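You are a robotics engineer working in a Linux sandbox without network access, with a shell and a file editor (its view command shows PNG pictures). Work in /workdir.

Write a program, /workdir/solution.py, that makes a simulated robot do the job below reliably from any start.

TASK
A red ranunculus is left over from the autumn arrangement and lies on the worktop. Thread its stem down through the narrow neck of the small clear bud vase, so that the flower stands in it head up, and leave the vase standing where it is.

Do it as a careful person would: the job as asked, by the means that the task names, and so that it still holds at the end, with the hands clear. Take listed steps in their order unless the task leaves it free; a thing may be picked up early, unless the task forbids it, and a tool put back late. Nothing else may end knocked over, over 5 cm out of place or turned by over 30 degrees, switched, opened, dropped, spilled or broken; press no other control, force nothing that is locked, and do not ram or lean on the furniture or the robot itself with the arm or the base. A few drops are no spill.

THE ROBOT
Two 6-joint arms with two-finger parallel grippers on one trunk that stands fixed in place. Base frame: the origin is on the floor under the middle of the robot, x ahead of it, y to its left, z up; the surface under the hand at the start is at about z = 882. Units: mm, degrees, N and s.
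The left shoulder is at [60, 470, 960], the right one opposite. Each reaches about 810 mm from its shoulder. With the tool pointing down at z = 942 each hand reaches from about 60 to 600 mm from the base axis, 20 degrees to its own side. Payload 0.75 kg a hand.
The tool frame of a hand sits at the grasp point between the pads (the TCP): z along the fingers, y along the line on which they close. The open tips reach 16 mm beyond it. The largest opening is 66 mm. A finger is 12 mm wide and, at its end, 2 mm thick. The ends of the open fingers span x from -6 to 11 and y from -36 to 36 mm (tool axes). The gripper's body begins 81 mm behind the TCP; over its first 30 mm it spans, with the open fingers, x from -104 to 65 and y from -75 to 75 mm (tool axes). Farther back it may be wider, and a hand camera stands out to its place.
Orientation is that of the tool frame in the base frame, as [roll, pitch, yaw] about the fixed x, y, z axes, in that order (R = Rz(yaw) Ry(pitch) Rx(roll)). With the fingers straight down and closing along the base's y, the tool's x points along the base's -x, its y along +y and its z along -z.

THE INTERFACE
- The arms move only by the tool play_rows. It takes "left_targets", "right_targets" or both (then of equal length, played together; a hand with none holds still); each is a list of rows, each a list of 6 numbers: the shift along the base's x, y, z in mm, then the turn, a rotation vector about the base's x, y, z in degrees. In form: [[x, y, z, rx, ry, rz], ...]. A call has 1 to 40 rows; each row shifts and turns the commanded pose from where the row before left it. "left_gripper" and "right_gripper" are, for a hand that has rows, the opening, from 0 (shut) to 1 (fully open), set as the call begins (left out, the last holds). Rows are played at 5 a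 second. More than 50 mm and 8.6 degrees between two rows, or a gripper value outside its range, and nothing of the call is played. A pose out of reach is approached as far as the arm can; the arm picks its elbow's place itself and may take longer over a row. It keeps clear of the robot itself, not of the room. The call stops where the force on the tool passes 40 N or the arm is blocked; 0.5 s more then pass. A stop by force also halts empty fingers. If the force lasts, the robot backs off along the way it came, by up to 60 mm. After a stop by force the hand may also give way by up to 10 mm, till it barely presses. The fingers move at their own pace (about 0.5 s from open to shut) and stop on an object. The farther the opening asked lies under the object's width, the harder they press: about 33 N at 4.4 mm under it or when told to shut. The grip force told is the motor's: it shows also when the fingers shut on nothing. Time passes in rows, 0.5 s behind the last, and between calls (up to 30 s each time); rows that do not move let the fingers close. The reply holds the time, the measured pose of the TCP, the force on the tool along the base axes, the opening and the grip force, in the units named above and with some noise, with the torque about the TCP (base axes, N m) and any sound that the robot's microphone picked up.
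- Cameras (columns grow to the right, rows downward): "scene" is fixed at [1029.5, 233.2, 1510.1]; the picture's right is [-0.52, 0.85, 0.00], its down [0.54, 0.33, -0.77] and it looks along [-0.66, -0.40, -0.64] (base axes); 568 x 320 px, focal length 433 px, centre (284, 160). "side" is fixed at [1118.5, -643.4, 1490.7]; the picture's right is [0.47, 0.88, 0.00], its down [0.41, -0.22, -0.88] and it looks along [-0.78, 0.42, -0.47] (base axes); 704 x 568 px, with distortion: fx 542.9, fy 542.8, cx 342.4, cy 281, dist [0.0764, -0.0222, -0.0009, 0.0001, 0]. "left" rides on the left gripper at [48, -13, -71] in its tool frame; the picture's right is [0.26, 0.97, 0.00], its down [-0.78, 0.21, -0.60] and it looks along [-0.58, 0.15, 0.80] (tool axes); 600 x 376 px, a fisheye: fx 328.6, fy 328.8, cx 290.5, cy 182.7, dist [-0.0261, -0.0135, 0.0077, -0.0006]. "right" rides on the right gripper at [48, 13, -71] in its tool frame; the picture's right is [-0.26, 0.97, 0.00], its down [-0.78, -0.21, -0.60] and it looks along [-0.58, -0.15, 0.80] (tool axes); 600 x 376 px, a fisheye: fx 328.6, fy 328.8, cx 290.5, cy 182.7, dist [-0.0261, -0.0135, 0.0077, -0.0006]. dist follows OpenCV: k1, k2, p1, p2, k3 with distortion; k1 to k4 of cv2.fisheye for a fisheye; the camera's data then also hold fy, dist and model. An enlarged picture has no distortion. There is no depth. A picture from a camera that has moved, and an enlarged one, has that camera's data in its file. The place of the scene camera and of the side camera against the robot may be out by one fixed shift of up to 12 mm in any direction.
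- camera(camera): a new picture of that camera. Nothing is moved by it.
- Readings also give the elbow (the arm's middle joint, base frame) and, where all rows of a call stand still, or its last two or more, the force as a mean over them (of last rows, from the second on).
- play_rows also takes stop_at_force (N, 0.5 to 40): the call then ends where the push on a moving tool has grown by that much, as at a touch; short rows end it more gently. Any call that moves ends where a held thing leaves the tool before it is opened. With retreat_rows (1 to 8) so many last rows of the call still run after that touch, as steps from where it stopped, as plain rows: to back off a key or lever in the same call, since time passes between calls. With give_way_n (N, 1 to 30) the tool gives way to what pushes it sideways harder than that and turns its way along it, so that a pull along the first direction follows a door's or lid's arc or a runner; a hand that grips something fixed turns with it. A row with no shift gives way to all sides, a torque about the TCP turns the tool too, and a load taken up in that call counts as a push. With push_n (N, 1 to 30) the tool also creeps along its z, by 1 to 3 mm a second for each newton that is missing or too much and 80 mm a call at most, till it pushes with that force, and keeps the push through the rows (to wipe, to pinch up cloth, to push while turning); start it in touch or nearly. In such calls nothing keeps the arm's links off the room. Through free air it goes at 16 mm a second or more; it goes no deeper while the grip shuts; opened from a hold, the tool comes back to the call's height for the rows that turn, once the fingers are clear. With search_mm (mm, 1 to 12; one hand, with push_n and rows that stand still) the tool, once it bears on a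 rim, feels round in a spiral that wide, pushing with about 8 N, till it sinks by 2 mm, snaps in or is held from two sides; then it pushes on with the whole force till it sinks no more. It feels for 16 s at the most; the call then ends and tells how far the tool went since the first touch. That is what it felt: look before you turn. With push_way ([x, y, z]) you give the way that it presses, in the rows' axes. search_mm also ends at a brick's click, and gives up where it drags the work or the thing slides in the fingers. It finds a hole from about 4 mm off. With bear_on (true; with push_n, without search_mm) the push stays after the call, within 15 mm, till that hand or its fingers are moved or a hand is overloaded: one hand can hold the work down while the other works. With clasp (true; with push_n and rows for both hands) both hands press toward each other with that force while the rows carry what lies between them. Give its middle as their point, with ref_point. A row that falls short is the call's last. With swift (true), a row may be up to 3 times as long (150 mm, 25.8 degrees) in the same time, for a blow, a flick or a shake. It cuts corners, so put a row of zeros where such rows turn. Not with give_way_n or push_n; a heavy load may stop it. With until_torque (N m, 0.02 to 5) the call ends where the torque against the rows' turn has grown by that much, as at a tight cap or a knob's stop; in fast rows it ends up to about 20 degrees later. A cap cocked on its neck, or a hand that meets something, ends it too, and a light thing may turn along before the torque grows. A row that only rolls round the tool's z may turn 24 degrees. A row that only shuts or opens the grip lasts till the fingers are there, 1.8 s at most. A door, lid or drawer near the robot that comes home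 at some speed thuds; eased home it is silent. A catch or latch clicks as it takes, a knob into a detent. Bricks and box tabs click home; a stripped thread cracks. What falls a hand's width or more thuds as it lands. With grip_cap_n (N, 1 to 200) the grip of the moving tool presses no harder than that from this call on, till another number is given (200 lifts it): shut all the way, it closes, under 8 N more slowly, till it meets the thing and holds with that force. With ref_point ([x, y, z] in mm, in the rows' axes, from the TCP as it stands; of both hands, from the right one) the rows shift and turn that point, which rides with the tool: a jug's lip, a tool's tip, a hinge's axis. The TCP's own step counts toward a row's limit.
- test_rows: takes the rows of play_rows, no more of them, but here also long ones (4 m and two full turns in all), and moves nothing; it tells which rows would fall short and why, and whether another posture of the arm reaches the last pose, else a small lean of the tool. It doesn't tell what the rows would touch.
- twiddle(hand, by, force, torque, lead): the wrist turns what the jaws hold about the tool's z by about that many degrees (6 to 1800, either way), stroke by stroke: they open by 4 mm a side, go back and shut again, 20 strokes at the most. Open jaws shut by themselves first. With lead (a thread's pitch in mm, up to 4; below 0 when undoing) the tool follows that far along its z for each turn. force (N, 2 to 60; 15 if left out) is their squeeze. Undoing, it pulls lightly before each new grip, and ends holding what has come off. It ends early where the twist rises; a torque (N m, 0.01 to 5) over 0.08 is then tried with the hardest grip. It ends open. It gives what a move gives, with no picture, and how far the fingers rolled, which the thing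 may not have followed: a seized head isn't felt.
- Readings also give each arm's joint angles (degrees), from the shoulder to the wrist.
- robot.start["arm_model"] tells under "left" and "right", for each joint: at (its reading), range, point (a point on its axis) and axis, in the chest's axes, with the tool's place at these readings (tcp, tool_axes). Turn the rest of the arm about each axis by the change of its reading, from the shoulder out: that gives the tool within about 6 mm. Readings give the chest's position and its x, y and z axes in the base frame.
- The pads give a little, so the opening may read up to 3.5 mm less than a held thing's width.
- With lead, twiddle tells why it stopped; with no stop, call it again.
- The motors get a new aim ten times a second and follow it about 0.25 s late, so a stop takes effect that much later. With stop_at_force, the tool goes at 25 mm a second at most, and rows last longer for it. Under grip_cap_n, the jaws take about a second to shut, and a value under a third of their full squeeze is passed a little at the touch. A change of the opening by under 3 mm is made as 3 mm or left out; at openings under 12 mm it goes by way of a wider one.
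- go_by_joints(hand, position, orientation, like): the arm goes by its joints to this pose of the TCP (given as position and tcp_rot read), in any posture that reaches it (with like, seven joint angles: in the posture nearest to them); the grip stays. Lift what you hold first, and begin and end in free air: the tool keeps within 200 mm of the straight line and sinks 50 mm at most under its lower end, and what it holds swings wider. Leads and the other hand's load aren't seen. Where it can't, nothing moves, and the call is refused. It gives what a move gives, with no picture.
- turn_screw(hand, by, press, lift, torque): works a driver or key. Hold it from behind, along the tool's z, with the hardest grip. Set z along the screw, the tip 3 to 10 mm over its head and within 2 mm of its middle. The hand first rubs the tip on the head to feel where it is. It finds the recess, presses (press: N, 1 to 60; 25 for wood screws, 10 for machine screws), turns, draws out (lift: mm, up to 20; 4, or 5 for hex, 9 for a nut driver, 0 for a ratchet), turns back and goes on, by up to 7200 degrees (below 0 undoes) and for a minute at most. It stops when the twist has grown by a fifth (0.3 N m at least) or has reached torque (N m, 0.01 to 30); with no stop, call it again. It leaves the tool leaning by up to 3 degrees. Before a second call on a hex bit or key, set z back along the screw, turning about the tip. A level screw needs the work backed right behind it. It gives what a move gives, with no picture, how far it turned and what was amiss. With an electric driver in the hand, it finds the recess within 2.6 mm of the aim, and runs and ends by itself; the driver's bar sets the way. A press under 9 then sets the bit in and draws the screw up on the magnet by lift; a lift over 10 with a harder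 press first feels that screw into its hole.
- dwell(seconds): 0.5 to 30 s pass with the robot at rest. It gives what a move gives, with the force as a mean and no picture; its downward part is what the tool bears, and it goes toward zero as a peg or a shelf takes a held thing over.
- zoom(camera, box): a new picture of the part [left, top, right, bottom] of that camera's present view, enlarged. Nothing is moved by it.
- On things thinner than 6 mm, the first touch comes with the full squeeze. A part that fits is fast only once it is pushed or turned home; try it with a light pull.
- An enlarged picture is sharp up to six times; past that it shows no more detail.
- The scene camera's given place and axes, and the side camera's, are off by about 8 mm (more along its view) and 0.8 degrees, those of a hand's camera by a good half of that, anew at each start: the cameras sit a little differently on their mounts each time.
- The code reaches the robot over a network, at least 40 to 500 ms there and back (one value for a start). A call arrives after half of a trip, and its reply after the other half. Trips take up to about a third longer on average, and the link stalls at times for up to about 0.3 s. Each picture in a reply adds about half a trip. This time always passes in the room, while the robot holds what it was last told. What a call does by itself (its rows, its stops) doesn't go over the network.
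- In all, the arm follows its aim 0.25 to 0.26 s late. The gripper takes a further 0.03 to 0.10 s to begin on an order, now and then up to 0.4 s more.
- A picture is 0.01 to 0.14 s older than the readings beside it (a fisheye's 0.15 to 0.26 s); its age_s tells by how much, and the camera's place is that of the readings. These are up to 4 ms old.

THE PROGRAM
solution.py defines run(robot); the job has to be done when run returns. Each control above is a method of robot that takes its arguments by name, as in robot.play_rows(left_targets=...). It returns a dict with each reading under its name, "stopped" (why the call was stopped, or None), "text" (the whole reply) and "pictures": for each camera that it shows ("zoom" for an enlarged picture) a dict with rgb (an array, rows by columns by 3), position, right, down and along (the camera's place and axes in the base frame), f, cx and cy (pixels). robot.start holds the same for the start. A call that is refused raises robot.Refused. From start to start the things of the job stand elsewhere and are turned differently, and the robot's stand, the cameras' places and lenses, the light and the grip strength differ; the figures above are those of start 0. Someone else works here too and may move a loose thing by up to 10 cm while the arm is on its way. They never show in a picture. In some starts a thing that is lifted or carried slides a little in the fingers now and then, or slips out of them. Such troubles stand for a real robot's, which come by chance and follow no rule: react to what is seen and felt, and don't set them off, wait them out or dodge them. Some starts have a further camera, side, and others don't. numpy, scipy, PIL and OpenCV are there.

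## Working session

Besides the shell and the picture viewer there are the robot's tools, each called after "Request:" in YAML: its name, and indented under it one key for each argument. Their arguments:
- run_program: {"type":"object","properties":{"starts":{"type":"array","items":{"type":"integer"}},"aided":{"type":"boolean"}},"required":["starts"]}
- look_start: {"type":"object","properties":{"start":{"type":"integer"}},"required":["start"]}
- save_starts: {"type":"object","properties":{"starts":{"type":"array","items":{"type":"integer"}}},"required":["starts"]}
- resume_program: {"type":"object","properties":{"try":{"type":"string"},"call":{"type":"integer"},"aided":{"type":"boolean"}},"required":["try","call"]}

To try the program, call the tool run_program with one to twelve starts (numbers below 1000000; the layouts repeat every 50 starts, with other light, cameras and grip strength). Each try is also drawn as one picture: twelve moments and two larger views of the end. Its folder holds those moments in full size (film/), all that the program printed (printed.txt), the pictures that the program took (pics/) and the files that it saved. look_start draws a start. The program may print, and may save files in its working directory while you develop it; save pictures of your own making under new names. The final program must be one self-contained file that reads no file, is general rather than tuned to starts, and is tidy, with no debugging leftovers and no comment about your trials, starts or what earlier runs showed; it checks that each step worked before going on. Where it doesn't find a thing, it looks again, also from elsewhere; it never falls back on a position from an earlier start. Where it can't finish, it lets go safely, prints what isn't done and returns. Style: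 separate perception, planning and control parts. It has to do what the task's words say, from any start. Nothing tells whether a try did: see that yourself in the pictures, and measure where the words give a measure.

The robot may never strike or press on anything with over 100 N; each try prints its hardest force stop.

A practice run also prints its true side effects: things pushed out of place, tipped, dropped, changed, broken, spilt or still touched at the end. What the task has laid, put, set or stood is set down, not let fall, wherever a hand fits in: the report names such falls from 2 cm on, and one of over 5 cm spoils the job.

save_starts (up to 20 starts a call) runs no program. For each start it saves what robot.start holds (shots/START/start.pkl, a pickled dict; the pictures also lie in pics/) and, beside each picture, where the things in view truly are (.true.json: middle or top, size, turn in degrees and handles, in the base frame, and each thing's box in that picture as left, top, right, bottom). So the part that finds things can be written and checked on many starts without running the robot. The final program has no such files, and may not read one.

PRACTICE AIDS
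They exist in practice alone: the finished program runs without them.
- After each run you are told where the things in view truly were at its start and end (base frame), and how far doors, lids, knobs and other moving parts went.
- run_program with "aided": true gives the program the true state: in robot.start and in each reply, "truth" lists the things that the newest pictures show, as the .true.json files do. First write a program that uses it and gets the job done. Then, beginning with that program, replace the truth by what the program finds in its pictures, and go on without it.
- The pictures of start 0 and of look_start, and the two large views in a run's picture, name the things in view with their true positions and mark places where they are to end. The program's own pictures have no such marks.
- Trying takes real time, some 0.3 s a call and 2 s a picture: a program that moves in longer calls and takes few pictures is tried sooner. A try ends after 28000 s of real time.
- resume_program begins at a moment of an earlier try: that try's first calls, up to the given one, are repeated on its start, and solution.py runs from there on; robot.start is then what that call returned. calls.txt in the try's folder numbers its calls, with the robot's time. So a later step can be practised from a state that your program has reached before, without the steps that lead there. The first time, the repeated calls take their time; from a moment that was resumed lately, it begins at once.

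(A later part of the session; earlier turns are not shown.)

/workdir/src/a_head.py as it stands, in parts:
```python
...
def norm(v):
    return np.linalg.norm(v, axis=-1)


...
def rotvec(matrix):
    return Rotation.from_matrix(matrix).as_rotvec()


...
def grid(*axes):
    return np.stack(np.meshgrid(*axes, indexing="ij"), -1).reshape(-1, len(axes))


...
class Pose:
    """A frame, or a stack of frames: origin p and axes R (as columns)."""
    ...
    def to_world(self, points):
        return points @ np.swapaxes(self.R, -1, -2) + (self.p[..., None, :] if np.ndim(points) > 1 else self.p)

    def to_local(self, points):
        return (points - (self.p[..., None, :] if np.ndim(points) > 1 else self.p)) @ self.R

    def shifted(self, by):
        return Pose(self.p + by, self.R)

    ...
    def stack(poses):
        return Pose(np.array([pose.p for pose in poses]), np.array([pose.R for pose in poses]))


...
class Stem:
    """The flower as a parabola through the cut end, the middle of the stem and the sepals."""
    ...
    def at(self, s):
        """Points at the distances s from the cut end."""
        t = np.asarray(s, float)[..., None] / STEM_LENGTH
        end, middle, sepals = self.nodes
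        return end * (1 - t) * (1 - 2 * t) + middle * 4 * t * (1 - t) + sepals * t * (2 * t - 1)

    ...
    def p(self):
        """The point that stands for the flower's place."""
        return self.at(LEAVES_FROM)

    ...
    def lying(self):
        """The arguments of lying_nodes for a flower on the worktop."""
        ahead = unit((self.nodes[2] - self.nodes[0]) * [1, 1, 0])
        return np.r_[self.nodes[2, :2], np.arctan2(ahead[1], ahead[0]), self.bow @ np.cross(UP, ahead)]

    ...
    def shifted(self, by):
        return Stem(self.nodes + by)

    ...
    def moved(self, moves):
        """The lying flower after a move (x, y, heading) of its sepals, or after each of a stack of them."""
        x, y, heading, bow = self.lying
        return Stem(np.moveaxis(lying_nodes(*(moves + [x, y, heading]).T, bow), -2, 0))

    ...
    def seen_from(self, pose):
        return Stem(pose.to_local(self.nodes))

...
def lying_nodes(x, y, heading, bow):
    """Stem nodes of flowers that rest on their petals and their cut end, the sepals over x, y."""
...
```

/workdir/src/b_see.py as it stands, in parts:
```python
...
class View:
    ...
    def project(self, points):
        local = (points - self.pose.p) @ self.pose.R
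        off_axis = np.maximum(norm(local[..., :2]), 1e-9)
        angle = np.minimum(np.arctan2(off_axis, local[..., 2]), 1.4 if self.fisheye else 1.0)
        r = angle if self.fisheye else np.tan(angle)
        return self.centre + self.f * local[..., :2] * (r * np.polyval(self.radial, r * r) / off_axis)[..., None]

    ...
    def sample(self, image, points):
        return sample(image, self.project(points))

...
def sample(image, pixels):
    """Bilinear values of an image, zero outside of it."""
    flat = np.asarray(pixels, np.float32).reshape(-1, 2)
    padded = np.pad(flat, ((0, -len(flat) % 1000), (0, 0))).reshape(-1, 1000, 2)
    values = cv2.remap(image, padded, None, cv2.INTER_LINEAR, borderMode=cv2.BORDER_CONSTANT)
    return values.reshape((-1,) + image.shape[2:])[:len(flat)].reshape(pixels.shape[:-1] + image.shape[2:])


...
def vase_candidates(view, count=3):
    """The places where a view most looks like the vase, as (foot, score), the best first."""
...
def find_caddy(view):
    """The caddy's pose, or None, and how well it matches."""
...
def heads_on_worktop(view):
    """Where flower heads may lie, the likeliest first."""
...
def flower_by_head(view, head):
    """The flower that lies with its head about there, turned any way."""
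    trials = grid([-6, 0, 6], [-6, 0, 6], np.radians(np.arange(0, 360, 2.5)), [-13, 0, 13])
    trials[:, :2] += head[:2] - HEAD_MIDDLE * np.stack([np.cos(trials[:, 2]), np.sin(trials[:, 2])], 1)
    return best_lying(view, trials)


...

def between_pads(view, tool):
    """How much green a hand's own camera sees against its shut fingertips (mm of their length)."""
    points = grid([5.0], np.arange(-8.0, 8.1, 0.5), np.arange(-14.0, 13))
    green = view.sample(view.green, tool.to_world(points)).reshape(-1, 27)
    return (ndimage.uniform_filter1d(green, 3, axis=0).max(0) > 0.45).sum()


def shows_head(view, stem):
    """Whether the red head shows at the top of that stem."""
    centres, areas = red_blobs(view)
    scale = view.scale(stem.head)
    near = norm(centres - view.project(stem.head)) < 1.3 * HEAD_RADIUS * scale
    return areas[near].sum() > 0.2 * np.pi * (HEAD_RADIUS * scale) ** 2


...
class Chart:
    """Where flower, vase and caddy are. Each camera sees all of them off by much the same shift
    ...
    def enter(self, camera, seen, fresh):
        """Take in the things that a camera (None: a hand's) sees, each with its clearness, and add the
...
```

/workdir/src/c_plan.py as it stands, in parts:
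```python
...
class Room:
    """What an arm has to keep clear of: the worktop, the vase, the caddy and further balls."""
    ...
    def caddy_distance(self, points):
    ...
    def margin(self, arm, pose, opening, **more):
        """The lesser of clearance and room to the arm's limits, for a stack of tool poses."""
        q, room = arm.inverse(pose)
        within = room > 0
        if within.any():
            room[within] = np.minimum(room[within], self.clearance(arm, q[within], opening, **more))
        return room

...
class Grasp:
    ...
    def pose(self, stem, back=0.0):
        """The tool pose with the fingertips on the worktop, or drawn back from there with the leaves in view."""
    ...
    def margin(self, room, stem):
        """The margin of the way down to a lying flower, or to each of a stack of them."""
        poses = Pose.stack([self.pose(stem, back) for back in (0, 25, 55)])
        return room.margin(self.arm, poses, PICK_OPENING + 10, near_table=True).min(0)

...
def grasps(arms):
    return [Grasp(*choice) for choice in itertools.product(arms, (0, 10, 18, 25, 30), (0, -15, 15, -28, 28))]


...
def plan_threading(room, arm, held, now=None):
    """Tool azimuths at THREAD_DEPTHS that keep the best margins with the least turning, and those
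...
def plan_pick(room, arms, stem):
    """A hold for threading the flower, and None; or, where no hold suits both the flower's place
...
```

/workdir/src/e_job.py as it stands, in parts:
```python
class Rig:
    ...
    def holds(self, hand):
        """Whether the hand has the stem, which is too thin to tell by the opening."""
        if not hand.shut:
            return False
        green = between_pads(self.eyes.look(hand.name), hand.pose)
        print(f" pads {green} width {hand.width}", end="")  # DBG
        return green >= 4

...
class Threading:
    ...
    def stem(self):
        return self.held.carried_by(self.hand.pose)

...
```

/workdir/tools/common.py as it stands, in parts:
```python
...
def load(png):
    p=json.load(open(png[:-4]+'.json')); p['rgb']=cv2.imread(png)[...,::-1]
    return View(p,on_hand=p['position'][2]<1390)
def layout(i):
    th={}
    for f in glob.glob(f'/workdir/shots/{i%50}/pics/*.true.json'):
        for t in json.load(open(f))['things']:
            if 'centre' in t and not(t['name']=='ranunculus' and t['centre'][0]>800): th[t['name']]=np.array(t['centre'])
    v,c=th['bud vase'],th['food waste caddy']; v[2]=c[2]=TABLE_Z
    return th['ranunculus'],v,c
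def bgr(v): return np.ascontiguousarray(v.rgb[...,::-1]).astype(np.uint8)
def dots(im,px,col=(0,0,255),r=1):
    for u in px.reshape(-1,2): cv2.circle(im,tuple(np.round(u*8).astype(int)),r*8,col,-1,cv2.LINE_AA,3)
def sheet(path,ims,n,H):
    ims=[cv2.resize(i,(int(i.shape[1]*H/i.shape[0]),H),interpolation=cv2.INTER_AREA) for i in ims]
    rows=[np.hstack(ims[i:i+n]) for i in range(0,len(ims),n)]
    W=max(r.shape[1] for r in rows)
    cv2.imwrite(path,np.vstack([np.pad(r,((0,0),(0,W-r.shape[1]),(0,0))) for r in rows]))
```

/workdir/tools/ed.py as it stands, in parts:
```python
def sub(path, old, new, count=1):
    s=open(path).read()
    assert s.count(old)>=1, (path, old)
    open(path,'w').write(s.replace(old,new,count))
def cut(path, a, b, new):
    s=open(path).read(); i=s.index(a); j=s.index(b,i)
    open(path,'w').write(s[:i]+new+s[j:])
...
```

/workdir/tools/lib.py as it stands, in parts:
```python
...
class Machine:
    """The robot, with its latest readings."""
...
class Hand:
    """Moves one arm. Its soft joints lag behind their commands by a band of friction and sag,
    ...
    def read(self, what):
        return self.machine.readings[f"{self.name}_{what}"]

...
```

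View /workdir/runs/031_start3/film.png

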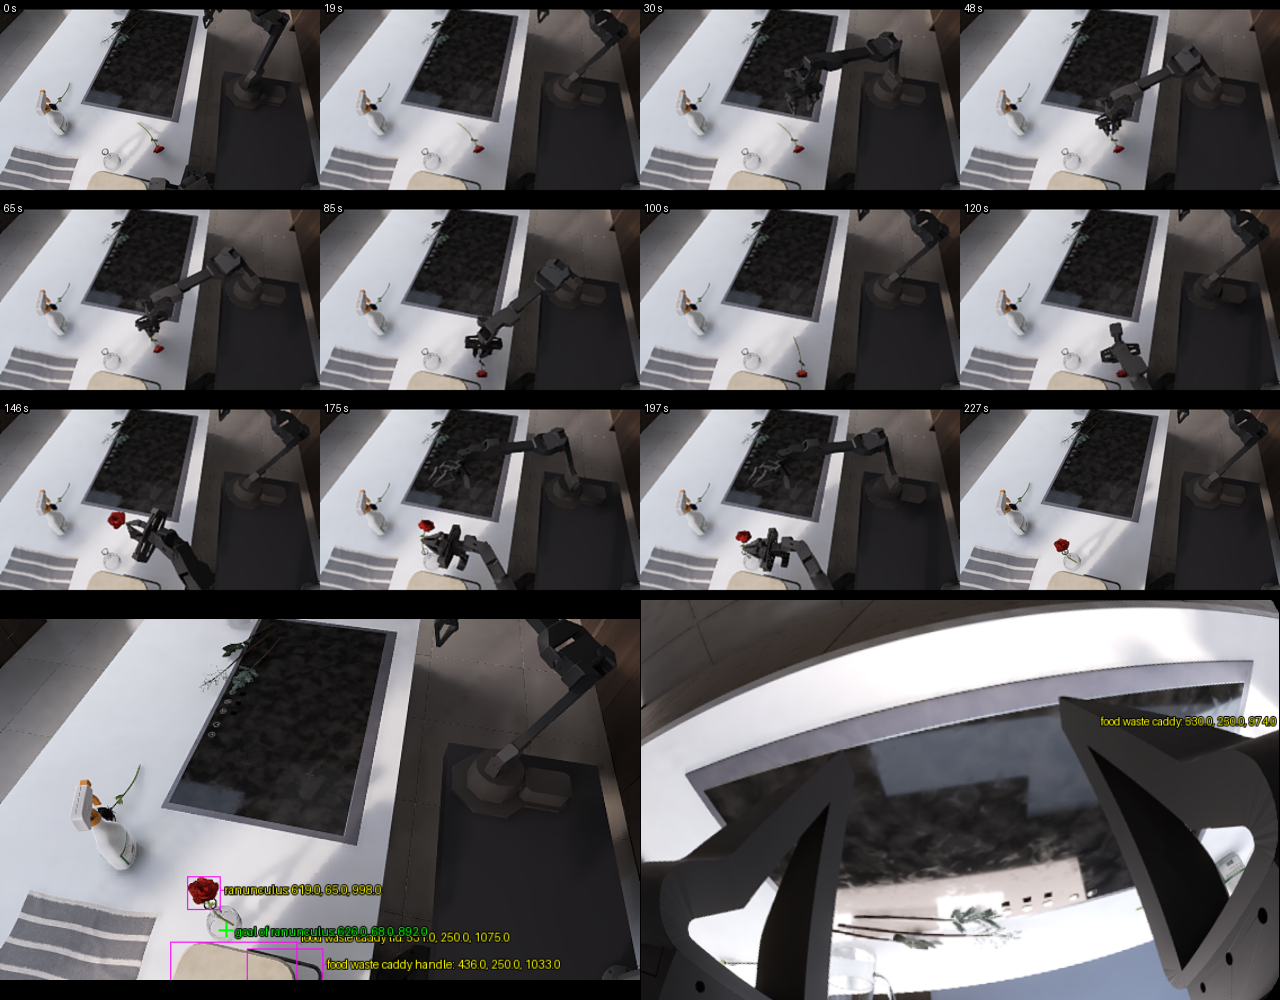

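```bash
cd /workdir && cat runs/031_start53/log.txt | cut -c1-200 | head -22; ls runs/031_start53/pics | grep -v json | tr '\n' ' '; cat tools/common.py; cat tools/cat.py
```

```text
 side F0.94 V0.63[620  82] C0.38[522 265]
 scene F0.83 V?0.48>0.80/0.87 V0.80[644  68] C0.58[542 254]
plan right 0 -15 [-25.         100.          -0.52359878]
 side F0.93 V0.62[621  81] C0.36[522 265]
  under 0.87 [ 10.3 -26.3] [ 2.5 10. ] 0/-15 m71  under 0.91 [-2.1  7.1] [ 2.5 11.5] 0/-15 m71 feel [15.1 12.4  9.7  6.5  0.  -3.2 -6.1 -6.  -6. ] F4  under 0.89 [-0.7  5.4] [ 2.5 10. ] along 3.5 acro
 pads 27 width 2.9 feel [6.8 1.2 0.9 0.1] F6 side F0.90 V0.63[621  81] C0.38[524 266]
plan left 18 0 None
 side F0.88 V0.63[621  81] C0.37[524 266]
  under 0.74 [-2.8 17.8] [2.  5.1] 18/0 m30  under 0.80 [ 2.2 -0.8] [ 2.  12.2] 18/0 m26 feel [15.2  8.   4.1  2.6 -0.7 -0.7 -0.8] F18  under 0.79 [ 1.3 -1.7] [ 2.  14.1] along -0.5 across 0.5 sag -0.
 pads 5 width 2.9 V0.62[621  81] C0.38[522 265]
  threading [19. 17. 19. 12. 12.] [-12.  -2.   0.   5.   7.]
 pads 4 width 2.9 V0.62[621  81] C0.17[534 250]
 V?0.47>0.79/0.87 V0.79[643  68] C0.20[ 392 -214]
  side 0.85 0.93 79  scene 0.68 0.72 83 miss 0.4 spread 0.63 | shift [-10.  -9.] depth -18 off 7.1 hold 104
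  threading [21. 19. 24. 18. 14.] [-5.  0.  2.  7. 10.]
  side 0.84 0.90 83  scene 0.67 0.76 85 miss 0.2 spread 0.63 | shift [ 1. -2.] depth -6 off 3.1 hold 107
  threading [20. 23. 24. 18. 13.] [-2.  2.  2.  7. 10.]
  side 0.85 0.90 82  scene 0.68 0.81 80 miss 0.1 spread 0.63 | shift [ 0. -1.] depth -9 off 1.0 hold 107
  threading [22. 24. 24. 18. 13.] [-2.  2.  5.  7. 10.]
  side 0.84 0.85 79  scene 0.65 0.63 77 miss 0.1 spread 0.63 | shift [ 1. -1.] depth 15 off 1.0 hold 107
  side 0.83 0.86 82  scene 0.66 0.63 75 miss 0.1 spread 0.63 | shift [-0. -1.] depth 42 off 1.1 hold 107
  side 0.84 0.85 84  scene 0.64 0.60 84 miss 0.2 spread 0.63 | shift [0. 0.] depth 56 off 0.9 hold 108
000_left.png 000_right.png 000_scene.png 000_side.png 006_zoom.png 007_zoom.png 008_zoom.png 009_zoom.png 014_zoom.png 015_right.png 018_right.png 033_right.png 037_right.png 051_zoom.png 055_zoom.png 056_left.png 059_left.png 071_left.png 075_left.png 076_zoom.png 080_left.png 081_zoom.png 082_zoom.png 083_zoom.png 085_zoom.png 086_zoom.png 092_zoom.png 093_zoom.png 096_zoom.png 097_zoom.png 103_zoom.png 104_zoom.png 109_zoom.png 110_zoom.png 116_zoom.png 117_zoom.png 123_zoom.png 124_zoom.png 128_zoom.png 129_zoom.png import sys,json,glob,pickle,cv2,os,numpy as np
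sys.path.insert(0,'/workdir')
src=''.join(open(f'/workdir/src/{n}.py').read() for n in ('a_head','b_see','c_plan','d_ctrl'))
open('/workdir/tools/lib.py','w').write(src)
from lib import *
np.set_printoptions(linewidth=200,suppress=True,precision=2)
def load(png):
    p=json.load(open(png[:-4]+'.json')); p['rgb']=cv2.imread(png)[...,::-1]
    return View(p,on_hand=p['position'][2]<1390)
def layout(i):
    th={}
    for f in glob.glob(f'/workdir/shots/{i%50}/pics/*.true.json'):
        for t in json.load(open(f))['things']:
            if 'centre' in t and not(t['name']=='ranunculus' and t['centre'][0]>800): th[t['name']]=np.array(t['centre'])
    v,c=th['bud vase'],th['food waste caddy']; v[2]=c[2]=TABLE_Z
    return th['ranunculus'],v,c
def bgr(v): return np.ascontiguousarray(v.rgb[...,::-1]).astype(np.uint8)
def dots(im,px,col=(0,0,255),r=1):
    for u in px.reshape(-1,2): cv2.circle(im,tuple(np.round(u*8).astype(int)),r*8,col,-1,cv2.LINE_AA,3)
def sheet(path,ims,n,H):
    ims=[cv2.resize(i,(int(i.shape[1]*H/i.shape[0]),H),interpolation=cv2.INTER_AREA) for i in ims]
    rows=[np.hstack(ims[i:i+n]) for i in range(0,len(ims),n)]
    W=max(r.shape[1] for r in rows)
    cv2.imwrite(path,np.vstack([np.pad(r,((0,0),(0,W-r.shape[1]),(0,0))) for r in rows]))
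import cv2,sys,numpy as np
out=sys.argv[1]; n=int(sys.argv[2]); H=int(sys.argv[3])
ims=[cv2.imread(f) for f in sys.argv[4:]]
ims=[cv2.resize(i,(int(i.shape[1]*H/i.shape[0]),H),interpolation=cv2.INTER_AREA) for i in ims]
rows=[np.hstack(ims[i:i+n]) for i in range(0,len(ims),n)]
W=max(r.shape[1] for r in rows)
cv2.imwrite(out,np.vstack([np.pad(r,((0,0),(0,W-r.shape[1]),(0,0))) for r in rows]))
```

```bash
cd /workdir && cat > tools/t12.py <<'EOF'
import sys; sys.path.insert(0,'tools')
from common import *
import re
def tool_of(png,name):
    d=os.path.dirname(png)
    st=pickle.load(open('shots/0/start.pkl','rb'))
    pic=st['pictures'][name]
    P=Pose(np.array(st[name+'_position']),Rotation.from_euler('xyz',st[name+'_tcp_rot'],degrees=True).as_matrix())
    ax=np.stack([pic['right'],pic['down'],pic['along']],1)
    mp,mR=P.to_local(np.array(pic['position'])),P.R.T@ax
    v=load(png); R=v.pose.R@mR.T
    return v,Pose(v.pose.p-R@mp,R)
def hold_pics(run):
    out=[]
    calls=open(run+'/calls.txt').read().splitlines()
    return calls
if __name__=='__main__':
    ims=[]
    for png in sys.argv[1:]:
        name='left' if 'left' in png else 'right'
        v,t=tool_of(png,name)
        im=bgr(v)
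        pts=t.to_world(grid([5.0],[-8,8],[-14,12]))
        dots(im,v.project(pts))
        c=v.project(t.p).astype(int)
        crop=im[max(c[1]-150,0):c[1]+90,c[0]-130:c[0]+130]
        g=(np.dstack([v.green]*3)*255).astype(np.uint8)[max(c[1]-150,0):c[1]+90,c[0]-130:c[0]+130]
        ims+=[crop,g]
        print(png,between_pads(v,t))
    sheet('view/pads.png',ims,4,400)
EOF
python3 tools/t12.py runs/031_start53/pics/{037_right,075_left,080_left}.png runs/031_start3/pics/*_left.png | tail -12; head -50 runs/031_start53/calls.txt | cut -c1-160 | tail -20
```

```text
runs/031_start53/pics/037_right.png 27
runs/031_start53/pics/075_left.png 5
runs/031_start53/pics/080_left.png 3
runs/031_start3/pics/000_left.png 0
runs/031_start3/pics/078_left.png 2
runs/031_start3/pics/081_left.png 27
runs/031_start3/pics/091_left.png 27
runs/031_start3/pics/094_left.png 26
runs/031_start3/pics/101_left.png 16
31 55.7 s play_rows
32 57.5 s play_rows
33 59.7 s play_rows
34 60.9 s play_rows
35 62.3 s play_rows
36 63.9 s play_rows
37 66.7 s play_rows
38 73.4 s play_rows
39 73.7 s zoom
40 76.6 s play_rows
41 82.1 s play_rows
42 82.4 s zoom
43 84.1 s camera
44 87.6 s play_rows
45 87.9 s camera
46 89.7 s play_rows
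47 91.9 s play_rows
48 93.5 s play_rows
49 94.9 s play_rows
50 96.3 s play_rows
```

View /workdir/view/pads.png

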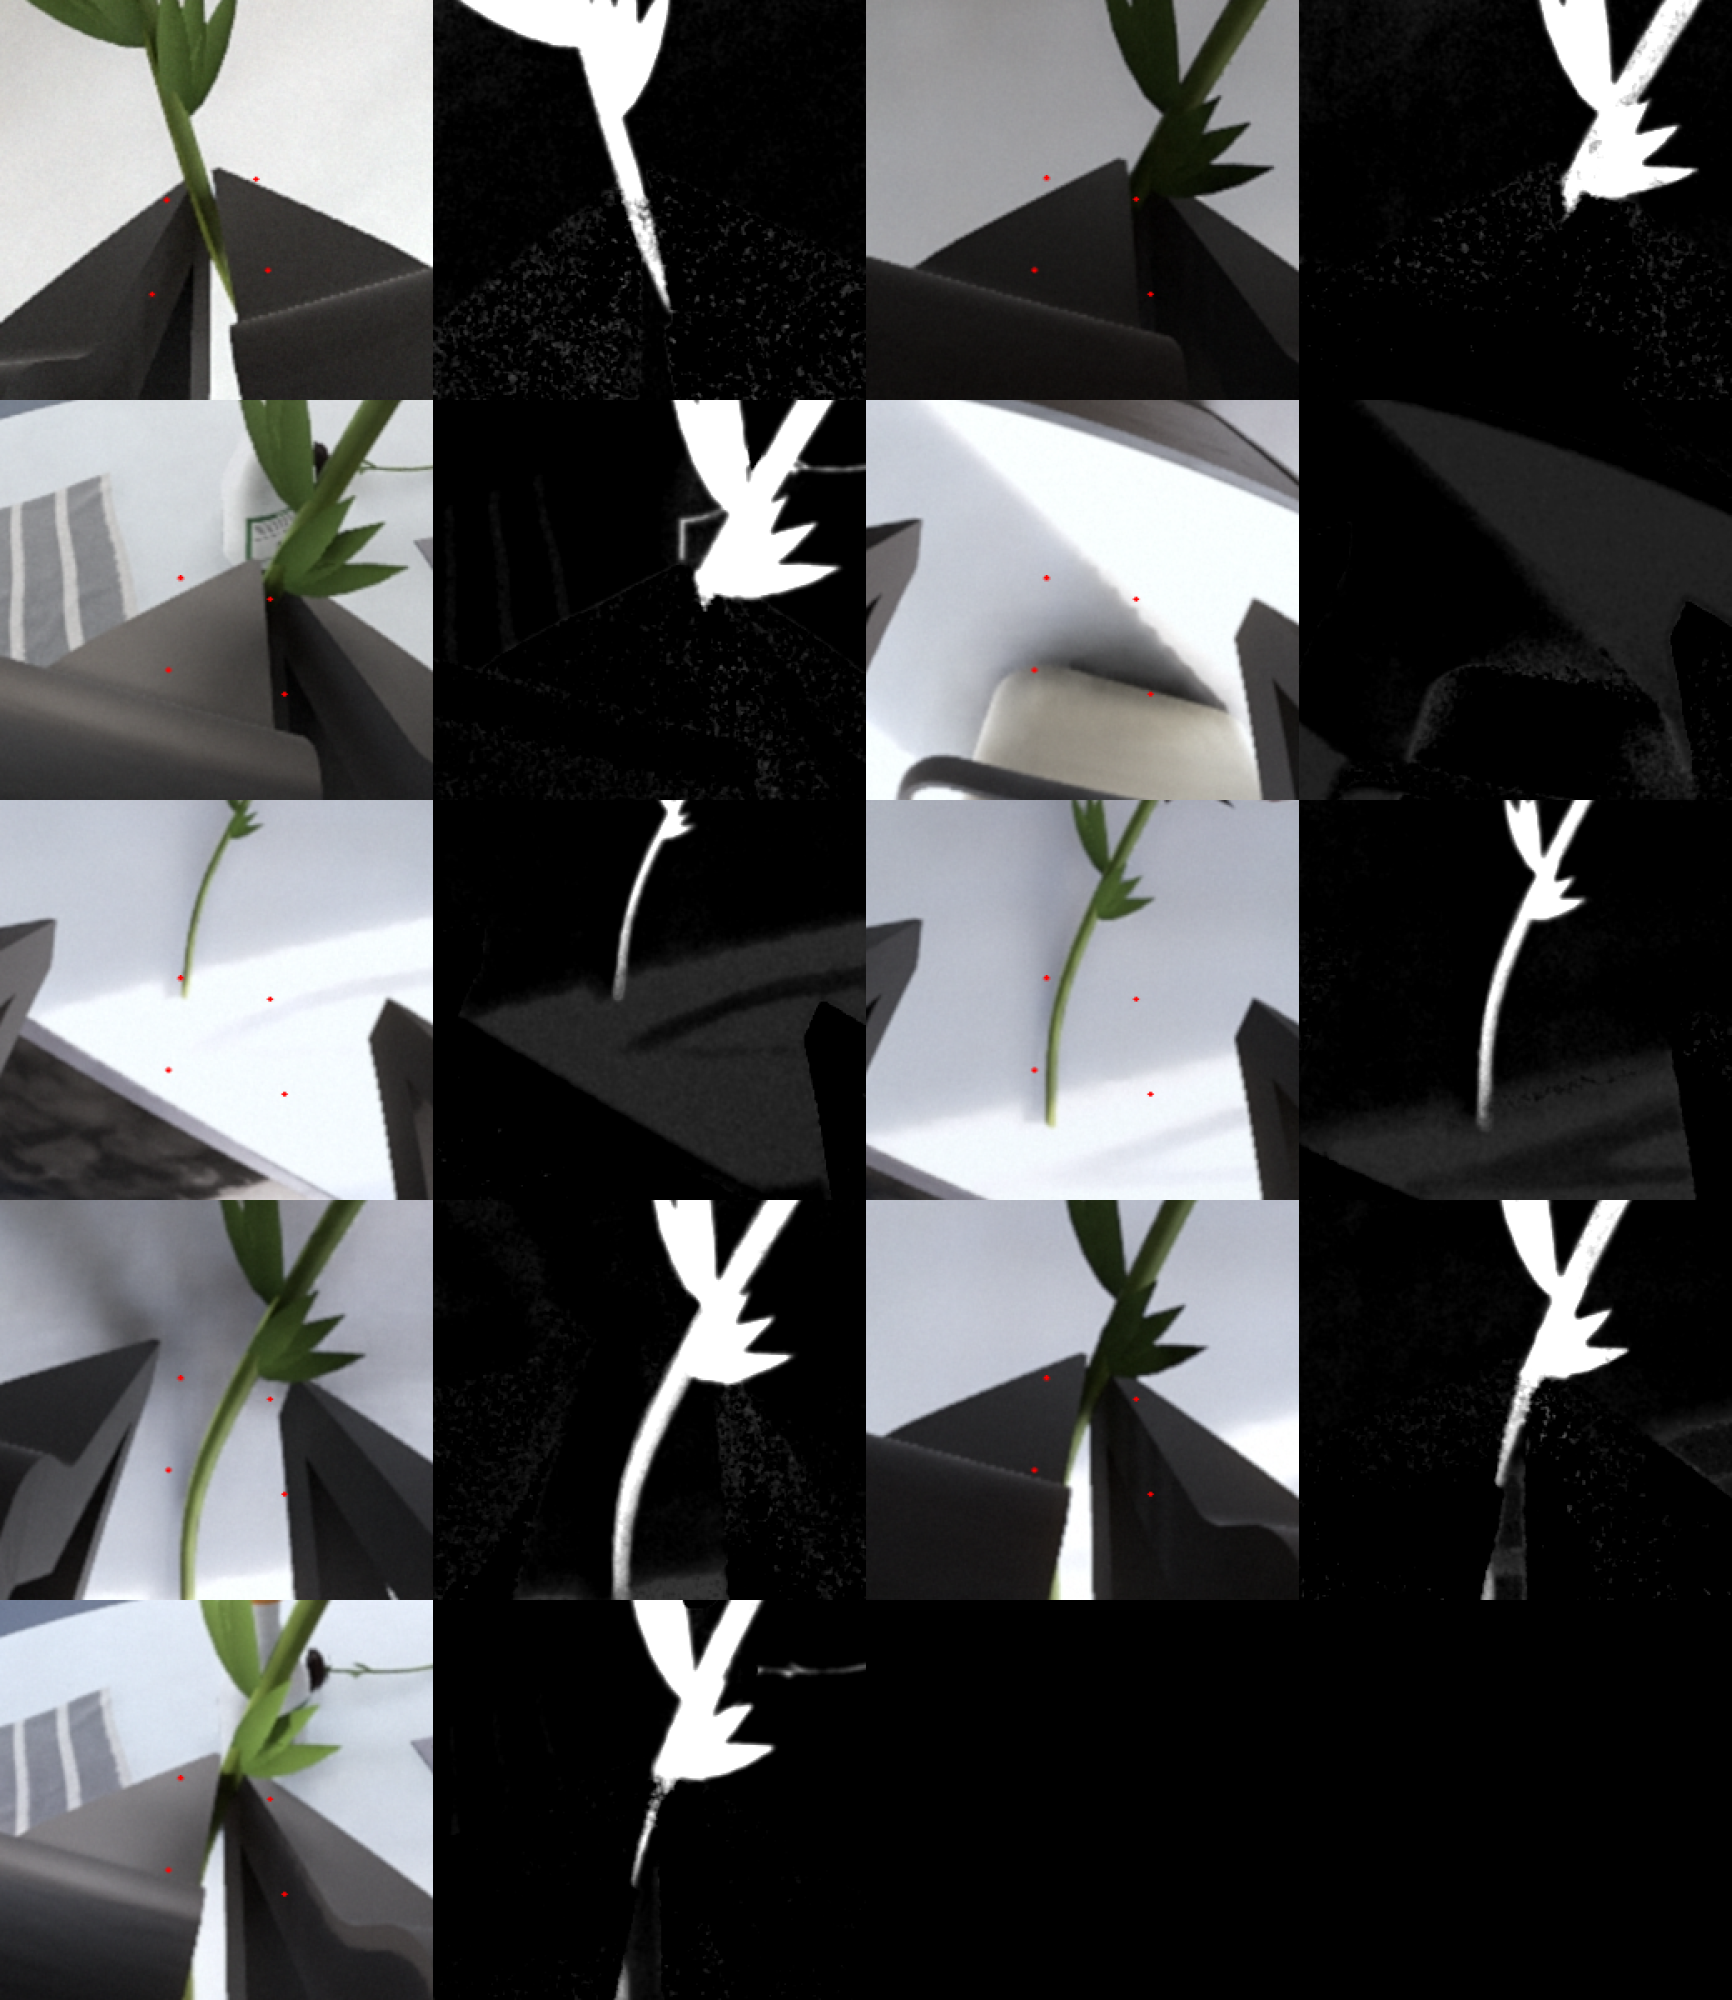

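```bash
cd /workdir && cat > tools/t13.py <<'EOF'
import sys; sys.path.insert(0,'tools')
from t12 import *
def area(view,tool):
    points = grid(np.arange(0.0, 25), np.arange(-12.0, 13), [12.0])
    return (view.sample(view.green, tool.to_world(points)) > 0.5).sum()
for run in sys.argv[1:]:
    out=[]
    for png in sorted(glob.glob(run+'/pics/*_left.png')+glob.glob(run+'/pics/*_right.png')):
        if '/000_' in png: continue
        name='left' if 'left' in png else 'right'
        v,t=tool_of(png,name)
        out.append(f"{os.path.basename(png)[:3]}:z{t.p[2]-880:.0f}:{between_pads(v,t)}/{area(v,t)}")
    print(os.path.basename(run),' '.join(out))
EOF
python3 tools/t13.py runs/030_* runs/031_*
```

```text
030_start108 015:z177:15/37 017:z70:13/77 031:z17:27/190 035:z57:27/166 041:z273:27/159
030_start112 018:z186:0/0 021:z74:27/123 032:z24:27/246 039:z25:27/175 043:z67:27/186 049:z274:27/179
030_start66 016:z160:13/45 027:z176:0/28 029:z70:26/76 041:z22:27/171 045:z57:27/173 067:z165:13/28 070:z66:27/75 082:z18:27/152 090:z18:27/186 094:z61:9/148 099:z275:8/151
030_start68 014:z165:0/24 016:z62:27/120 030:z17:27/284 034:z58:27/297 039:z275:27/300
030_start73 015:z177:7/41 018:z73:27/94 029:z19:27/212 033:z60:10/193 057:z161:4/25 060:z60:1/83 072:z18:27/178 081:z18:27/185 085:z66:19/192 090:z276:12/204
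030_start78 016:z186:0/17 019:z74:27/70 031:z16:27/176 035:z61:27/158 040:z281:27/187
030_start79 016:z180:0/36 019:z73:27/62 031:z19:27/167 035:z58:27/153 041:z272:27/159
030_start80 015:z181:0/34 018:z63:26/70 028:z17:27/161 037:z17:27/228 041:z63:7/187 047:z271:8/202
030_start83 012:z188:0/38 014:z72:26/64 026:z20:27/179 030:z59:27/185 032:z60:27/185 053:z176:12/39 055:z72:27/71 067:z20:27/183 071:z62:27/168 077:z277:27/174
030_start86 015:z177:14/36 018:z70:3/68 029:z15:27/264 037:z15:27/190 041:z58:12/139 047:z276:13/153
031_start1001 018:z187:0/0 020:z73:27/123 031:z22:27/217 035:z65:27/226 042:z276:27/235
031_start133 021:z188:0/29 024:z74:22/71 036:z19:27/169 040:z61:24/180 052:z276:23/221
031_start150 015:z178:27/59 018:z72:0/60 033:z13:27/145 037:z54:27/146 059:z166:0/21 062:z61:27/106 074:z18:27/154 078:z54:27/222 083:z273:27/210
031_start2002 018:z176:13/37 021:z65:27/113 034:z17:27/235 038:z59:23/227 047:z274:15/217
031_start3 024:z188:1/32 026:z75:3/58 040:z14:27/102 049:z14:27/160 053:z56:27/148 078:z177:2/19 081:z70:27/85 091:z17:27/203 094:z63:26/180 101:z272:16/198
031_start3004 020:z186:0/19 023:z76:27/124 026:z70:27/87 037:z25:27/210 041:z67:27/204 051:z278:27/206
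031_start4005 013:z176:0/37 015:z72:27/77 027:z20:27/198 031:z61:27/193 037:z276:27/185
031_start5006 019:z174:14/38 022:z65:27/104 035:z16:27/164 039:z55:27/215 048:z273:25/208
031_start53 015:z177:22/61 018:z73:12/69 033:z14:27/116 037:z54:27/112 056:z168:0/18 059:z68:27/104 071:z16:27/197 075:z52:5/114 080:z269:3/129
031_start6013 013:z187:24/34 015:z71:19/74 026:z18:27/191 030:z61:21/118 034:z277:20/122
```

```bash
cd /workdir && head -12 runs/030_start66/log.txt | cut -c1-260; echo; head -8 runs/031_start3004/log.txt | cut -c1-260; echo; grep -h "Starting" runs/0[23]*/log.txt | sed 's/.*Starting/Starting/' | sort | uniq -c; ls runs/031_start53; cat runs/031_start53/*.txt | tail -3 | cut -c1-200
```

```text
 side F0.84 V0.61[560 123] C0.40[517 310]
 V?0.29>0.28/0.09 V?0.28>0.22/0.27 V?0.26>0.22/0.16 C0.54[532 318]
plan left 30 15 None
 side F0.82 V0.61[560 124] C0.38[518 310]
  under 0.79 [ 20.4 -15.4] [ 2.4 12.2] 30/15 m-14Starting over: the flower is harder to reach than it seemed.
 side F0.81 V0.61[560 123] C0.40[517 310]
plan right 0 -28 [-25.  50.   0.]
 side F0.78 V0.60[560 124] C0.39[517 310]
  under 0.86 [-4.4  7.4] [ 2.5 14.1] 0/-28 m50  under 0.91 [-0.2 -0.8] [ 2.5 16. ] 0/-28 m50 feel [14.5  9.9  5.6  1.2  0.2  0.3] F13  under 0.91 [-0.2 -1.4] [ 2.5 15.6] along -0.6 across -4.6 sag 0.4
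 pads 27 width 2.9 feel [13.2  6.4  4.6 -0.9 -2.2 -3.7 -3.6] F5 side F0.71 V0.63[560 123] C0.40[518 310]
plan left 25 0 None
 side F0.71 V0.63[560 124] C0.40[517 310]

 scene F0.82 V?0.37>0.82/0.90 V0.82[507  75] C0.60[475 244]
 side F0.91 V0.67[518  78] C0.56[489 247]
plan right 0 0 None
 scene F0.79 V?0.37>0.24/0.23 V?0.36>0.23/0.14 V?0.34>0.25/0.27 C0.49[475 246]
 side F0.92 V0.67[518  78] C0.55[489 247]
  under 0.94 [ 2.9 20.6] [ 2.4 16.4] 0/-15 m71  under 0.79 [  4.6 -11.4] [ 2.4 16. ] 0/-15 m71  under 0.93 [2.4 0.4] [ 2.3 16. ] 0/-15 m71 feel [14.4 10.9  9.4  6.4  4.7  4.6] F7  under 0.73 [ 0.2 -3. ] [ 2.4 18.2] along -2.6 across -3.0 sag 5.2
 pads 27 width 2.8 V?0.30>0.33/0.55 V?0.30>0.23/0.26 V?0.29>0.26/0.18 C0.59[475 244]
 V0.67[518  78] C0.55[489 247]

      1 Starting over: neither hand can take the flower where it lies.
      1 Starting over: no clear way for the right arm.
      1 Starting over: the flower is harder to reach than it seemed.
      1 Starting over: the vase cannot be reached with this hold.
calls.txt
film
film.png
log.txt
pics
printed.txt
solution.py
  side 0.78 0.67 96  scene 0.72 0.62 123 miss 0.2 spread 0.63 | final end [-22.5   2.5  21.3] off 4.9 head [1, 1]
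The flower stands in the vase.
['plan right 0 -15 [-25.         100.          -0.52359878]', 'plan left 18 0 None', 'The flower stands in the vase.']
```

```bash
cd /workdir && python3 - <<'EOF'
import sys; sys.path.insert(0,'tools')
from ed import *
cut(B,'def between_pads(view, tool):','def shows_head','''def green_at_pads(view, tool):
    """How much green (square mm) a hand's own camera sees where a held stem leaves the pads."""
    points = grid(np.arange(0.0, 25), np.arange(-12.0, 13), [12.0])
    return (view.sample(view.green, tool.to_world(points)) > 0.5).sum()


''')
sub(E,'green = between_pads(','green = green_at_pads(')
sub(E,'return green >= 4','return green > 60')
EOF
cat tools/ed.py; grep -n "green_at_pads" -A6 src/b_see.py | head -20; cat tools/t2.py
```

```text
def sub(path, old, new, count=1):
    s=open(path).read()
    assert s.count(old)>=1, (path, old)
    open(path,'w').write(s.replace(old,new,count))
def cut(path, a, b, new):
    s=open(path).read(); i=s.index(a); j=s.index(b,i)
    open(path,'w').write(s[:i]+new+s[j:])
A,B,C,D,E=[f'/workdir/src/{n}.py' for n in ('a_head','b_see','c_plan','d_ctrl','e_job')]
441:def green_at_pads(view, tool):
442-    """How much green (square mm) a hand's own camera sees where a held stem leaves the pads."""
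443-    points = grid(np.arange(0.0, 25), np.arange(-12.0, 13), [12.0])
444-    return (view.sample(view.green, tool.to_world(points)) > 0.5).sum()
445-
446-
447-def shows_head(view, stem):
from common import *
import time
st=pickle.load(open(f'shots/0/start.pkl','rb'))
class R_: start=st
M=Machine(R_); H={n:Hand(M,n) for n in('left','right')}; arms=[h.arm for h in H.values()]
print([i for i in range(40) if 'side' not in pickle.load(open(f'shots/{i}/start.pkl','rb'))['pictures']])
for i in (map(int,sys.argv[1:]) if sys.argv[1:] else range(40)):
    f,v,c=layout(i); stem=Stem(lying_nodes(f[0]-60,f[1]+49,np.radians(140.6),14.))
    room=Room(v,Pose(c,np.eye(3))); out=f'{i:2d} f{f[:2]} v{v[:2]} '; t=time.time()
    for k in range(3):
        g,mv=plan_pick(room,arms,stem)
        if g is None: out+=' NONE'; break
        out+=f' | {g.arm.name[0]} {g.lean:2d} {g.roll:3d} pick {g.margin(room,stem):3.0f}'
        if mv is None: break
        stem=stem.moved(mv); out+=f' move {mv*[1,1,57.3]} {g.margin(room,stem):3.0f}'
    if g:
        held=stem.seen_from(g.pose(stem)); az,mg=plan_threading(room,g.arm,held)
        out+=f' thr {mg.round().astype(int)} {np.degrees(az).round().astype(int)}'
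    print(out,round(time.time()-t,1))
```

```bash
cd /workdir && nproc && cat > tools/t14.py <<'EOF'
import os; os.environ['OMP_NUM_THREADS']='1'; os.environ['OPENBLAS_NUM_THREADS']='1'
import sys; sys.path.insert(0,'tools')
from common import *
from multiprocessing import Pool
st=pickle.load(open(f'shots/0/start.pkl','rb'))
class R_: start=st
M=Machine(R_); H={n:Hand(M,n) for n in('left','right')}; arms=[h.arm for h in H.values()]
mode=sys.argv[1]; N=int(sys.argv[2])
def case(k):
    rng=np.random.default_rng(k); i=k%40
    f,v,c=layout(i); stem=Stem(lying_nodes(f[0]-60,f[1]+49,np.radians(140.6),14.))
    def off(r):
        a=rng.uniform(0,2*np.pi); return rng.uniform(0.3,1)*r*np.array([np.cos(a),np.sin(a),0])
    for _ in range(200):
        s,vv,cc=stem,v,c
        if mode=='err':
            e=off(22); s,vv,cc=stem.shifted(e+off(6)),v+e,c+e+off(8)
        if mode=='flower': s=stem.moved(off(100)+[0,0,rng.uniform(-.4,.4)])
        if mode=='vase': vv=v+off(100)
        if mode=='drop':
            s=Stem(lying_nodes(*(v+off(200))[:2],rng.uniform(0,6.28),14.*rng.choice([-1,1])))
        room=Room(vv,Pose(cc,np.eye(3))); pts=np.vstack([s.at(np.linspace(0,167,9)),s.head])
        rad=np.r_[np.full(9,3),24]
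        if mode=='err' or ((norm((pts-vv)[:,:2])-rad).min()>45 and (room.caddy_distance(pts)-rad).min()>0 and room.caddy_distance(vv+[0,0,150])>15 and room.caddy_distance(vv+[0,0,30])>30 and pts[:,0].min()>300): break
    out=f'{k:3d} L{i:2d} f{s.p[:2].round()} h{np.degrees(s.lying[2]):.0f} v{vv[:2].round()} c{cc[:2].round()}'; ok=False
    for n in range(4):
        g,mv=plan_pick(room,arms,s)
        if g is None: out+=' NONE'; break
        out+=f' | {g.arm.name[0]} {g.lean:2d} {g.roll:3d} pick {g.margin(room,s):3.0f}'
        if mv is None: break
        s=s.moved(mv); out+=f' move {(mv*[1,1,57.3]).round()} {g.margin(room,s):3.0f}'
    if g and mv is None:
        held=s.seen_from(g.pose(s)); az,mg=plan_threading(room,g.arm,held)
        out+=f' thr {mg.round().astype(int)}'; ok=True
    return ok,n,out
with Pool(os.cpu_count()) as p: res=p.map(case,range(N),1)
for ok,n,out in res:
    if not ok or n>1: print(out)
print(mode,'ok',sum(r[0] for r in res),'of',N,'moves',np.bincount([r[1] for r in res]))
EOF
time python3 tools/t14.py err 160; time python3 tools/t14.py flower 120;  time python3 tools/t14.py vase 120
```

```text
2
err ok 160 of 160 moves [146  14]
 91 L11 f[469. 124.] h159 v[495. 166.] c[530. 350.] NONE
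flower ok 119 of 120 moves [105  15]
  3 L 3 f[481. -73.] h141 v[666.  92.] c[530. 250.] NONE
vase ok 119 of 120 moves [111   9]
real	0m26.279s
user	0m40.972s
sys	0m1.692s

real	0m18.577s
user	0m33.021s
sys	0m1.107s

real	0m18.711s
user	0m31.672s
sys	0m0.621s
```

```bash
cd /workdir && ls runs/031_start3/pics | grep -v json | head -16 | tr '\n' ' '; cat > tools/t15.py <<'EOF'
import sys; sys.path.insert(0,'tools')
from common import *
st=pickle.load(open(f'shots/3/start.pkl','rb'))
class R_: start=st
M=Machine(R_); H={n:Hand(M,n) for n in('left','right')}; arms=[h.arm for h in H.values()]
pics=sorted(glob.glob('runs/031_start3/pics/*_zoom.png'))[:4]
ch=Chart(); ch.searched=True
for k,png in enumerate(pics):
    if k%2==0: fresh=set()
    v=load(png); seen={}
    seen['flower']=flower_by_head(v,heads_on_worktop(v)[0])
    f,s=vase_candidates(v)[0]; seen['vase']=(Pose(f,np.eye(3)),s)
    seen['caddy']=find_caddy(v)
    ch.enter(['scene','side'][k%2],seen,fresh)
    if k%2:
        print(ch.things['flower'].lying,ch.vase,ch.things['caddy'].p,np.degrees(rotvec(ch.things['caddy'].R)))
        g,mv=plan_pick(ch.room,arms,ch.things['flower']); print(g and (g.arm.name,g.lean,g.roll),mv)
        stem=ch.things['flower']
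        for g in grasps(arms):
            if g.roll==0: print(g.arm.name,g.lean,plan_threading(ch.room,g.arm,stem.seen_from(g.pose(stem)))[1].round(),round(float(g.margin(ch.room,stem))))
EOF
python3 tools/t15.py
```

```text
000_left.png 000_right.png 000_scene.png 000_side.png 006_zoom.png 007_zoom.png 008_zoom.png 009_zoom.png 011_zoom.png 012_zoom.png 017_zoom.png 018_zoom.png 019_zoom.png 020_zoom.png 021_zoom.png 022_zoom.png Traceback (most recent call last):
  File "/workdir/tools/t15.py", line 16, in <module>
    print(ch.things['flower'].lying,ch.vase,ch.things['caddy'].p,np.degrees(rotvec(ch.things['caddy'].R)))
                                            ~~~~~~~~~^^^^^^^^^
KeyError: 'caddy'
```

```bash
cd /workdir && for k in 006 007 008 009 011 012; do python3 -c "
import json;p=json.load(open('runs/031_start3/pics/${k}_zoom.json'));print('$k',p['position'],p['f'])"; done; sed -i "s/    if k%2:/    print({n:(t.p.round(),round(float(c),2)) for n,(t,c) in seen.items()},list(ch.things),fresh)\n    if k%2 and 'caddy' in ch.things:/" tools/t15.py; python3 tools/t15.py; head -12 runs/031_start3/calls.txt
```

```text
006 [374.7, 257.9, 1760.0] 467.5
007 [374.7, 257.9, 1760.0] 779.2
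008 [-40.4, -850.7, 2039.8] 926.7
009 [374.7, 257.9, 1760.0] 467.5
011 [374.7, 257.9, 1760.0] 779.2
012 [-40.4, -850.7, 2039.8] 926.7
{'flower': (array([489., -90., 895.]), 0.26), 'vase': (array([628.,  55., 880.]), 0.62), 'caddy': (array([509.,  16., 880.]), 0.26)} ['flower', 'vase'] {'vase'}
{'flower': (array([488., -89., 895.]), 0.72), 'vase': (array([628.,  56., 880.]), 0.72), 'caddy': (array([419.,  18., 880.]), 0.26)} ['flower', 'vase'] {'flower', 'vase'}
{'flower': (array([501., -79., 895.]), 0.61), 'vase': (array([643.,  67., 880.]), 0.72), 'caddy': (array([544., 247., 880.]), 0.64)} ['flower', 'vase', 'caddy'] {'caddy', 'flower', 'vase'}
{'flower': (array([489., -90., 895.]), 0.26), 'vase': (array([629.,  55., 880.]), 0.61), 'caddy': (array([509.,  16., 880.]), 0.26)} ['flower', 'vase', 'caddy'] {'caddy', 'flower', 'vase'}
[469.03 -39.     2.44  11.88] [642.71  67.47 880.  ] [543.5 247.  880. ] [ 0.    0.   -1.15]
('right', 0, -15) [-25.   100.    -0.52]
left 0 [15. 21.  7.  8.  2.] -250
left 10 [ 9. 14. 12.  5.  3.] -187
left 18 [15.  7. 13.  3. -1.] -145
left 25 [-3. -1.  2.  4. -7.] -108
left 30 [ -4.  -3.  -6.  -1. -60.] -82
right 0 [-33. -15.  -8.  -6.  -3.] -38
right 10 [-53. -32. -22. -16. -11.] -30
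right 18 [-75. -51. -41. -35. -29.] -24
right 25 [-98. -73. -63. -56. -51.] -21
right 30 [-117.  -91.  -81.  -74.  -68.] -18
1 1.1 s go_by_joints
2 3.1 s play_rows
3 4.4 s go_by_joints
4 8.5 s play_rows
5 8.8 s zoom
6 9.5 s zoom
7 11.3 s zoom
8 13.7 s zoom
9 14.4 s zoom
10 15.9 s zoom
11 19.1 s play_rows
12 24.9 s play_rows
```

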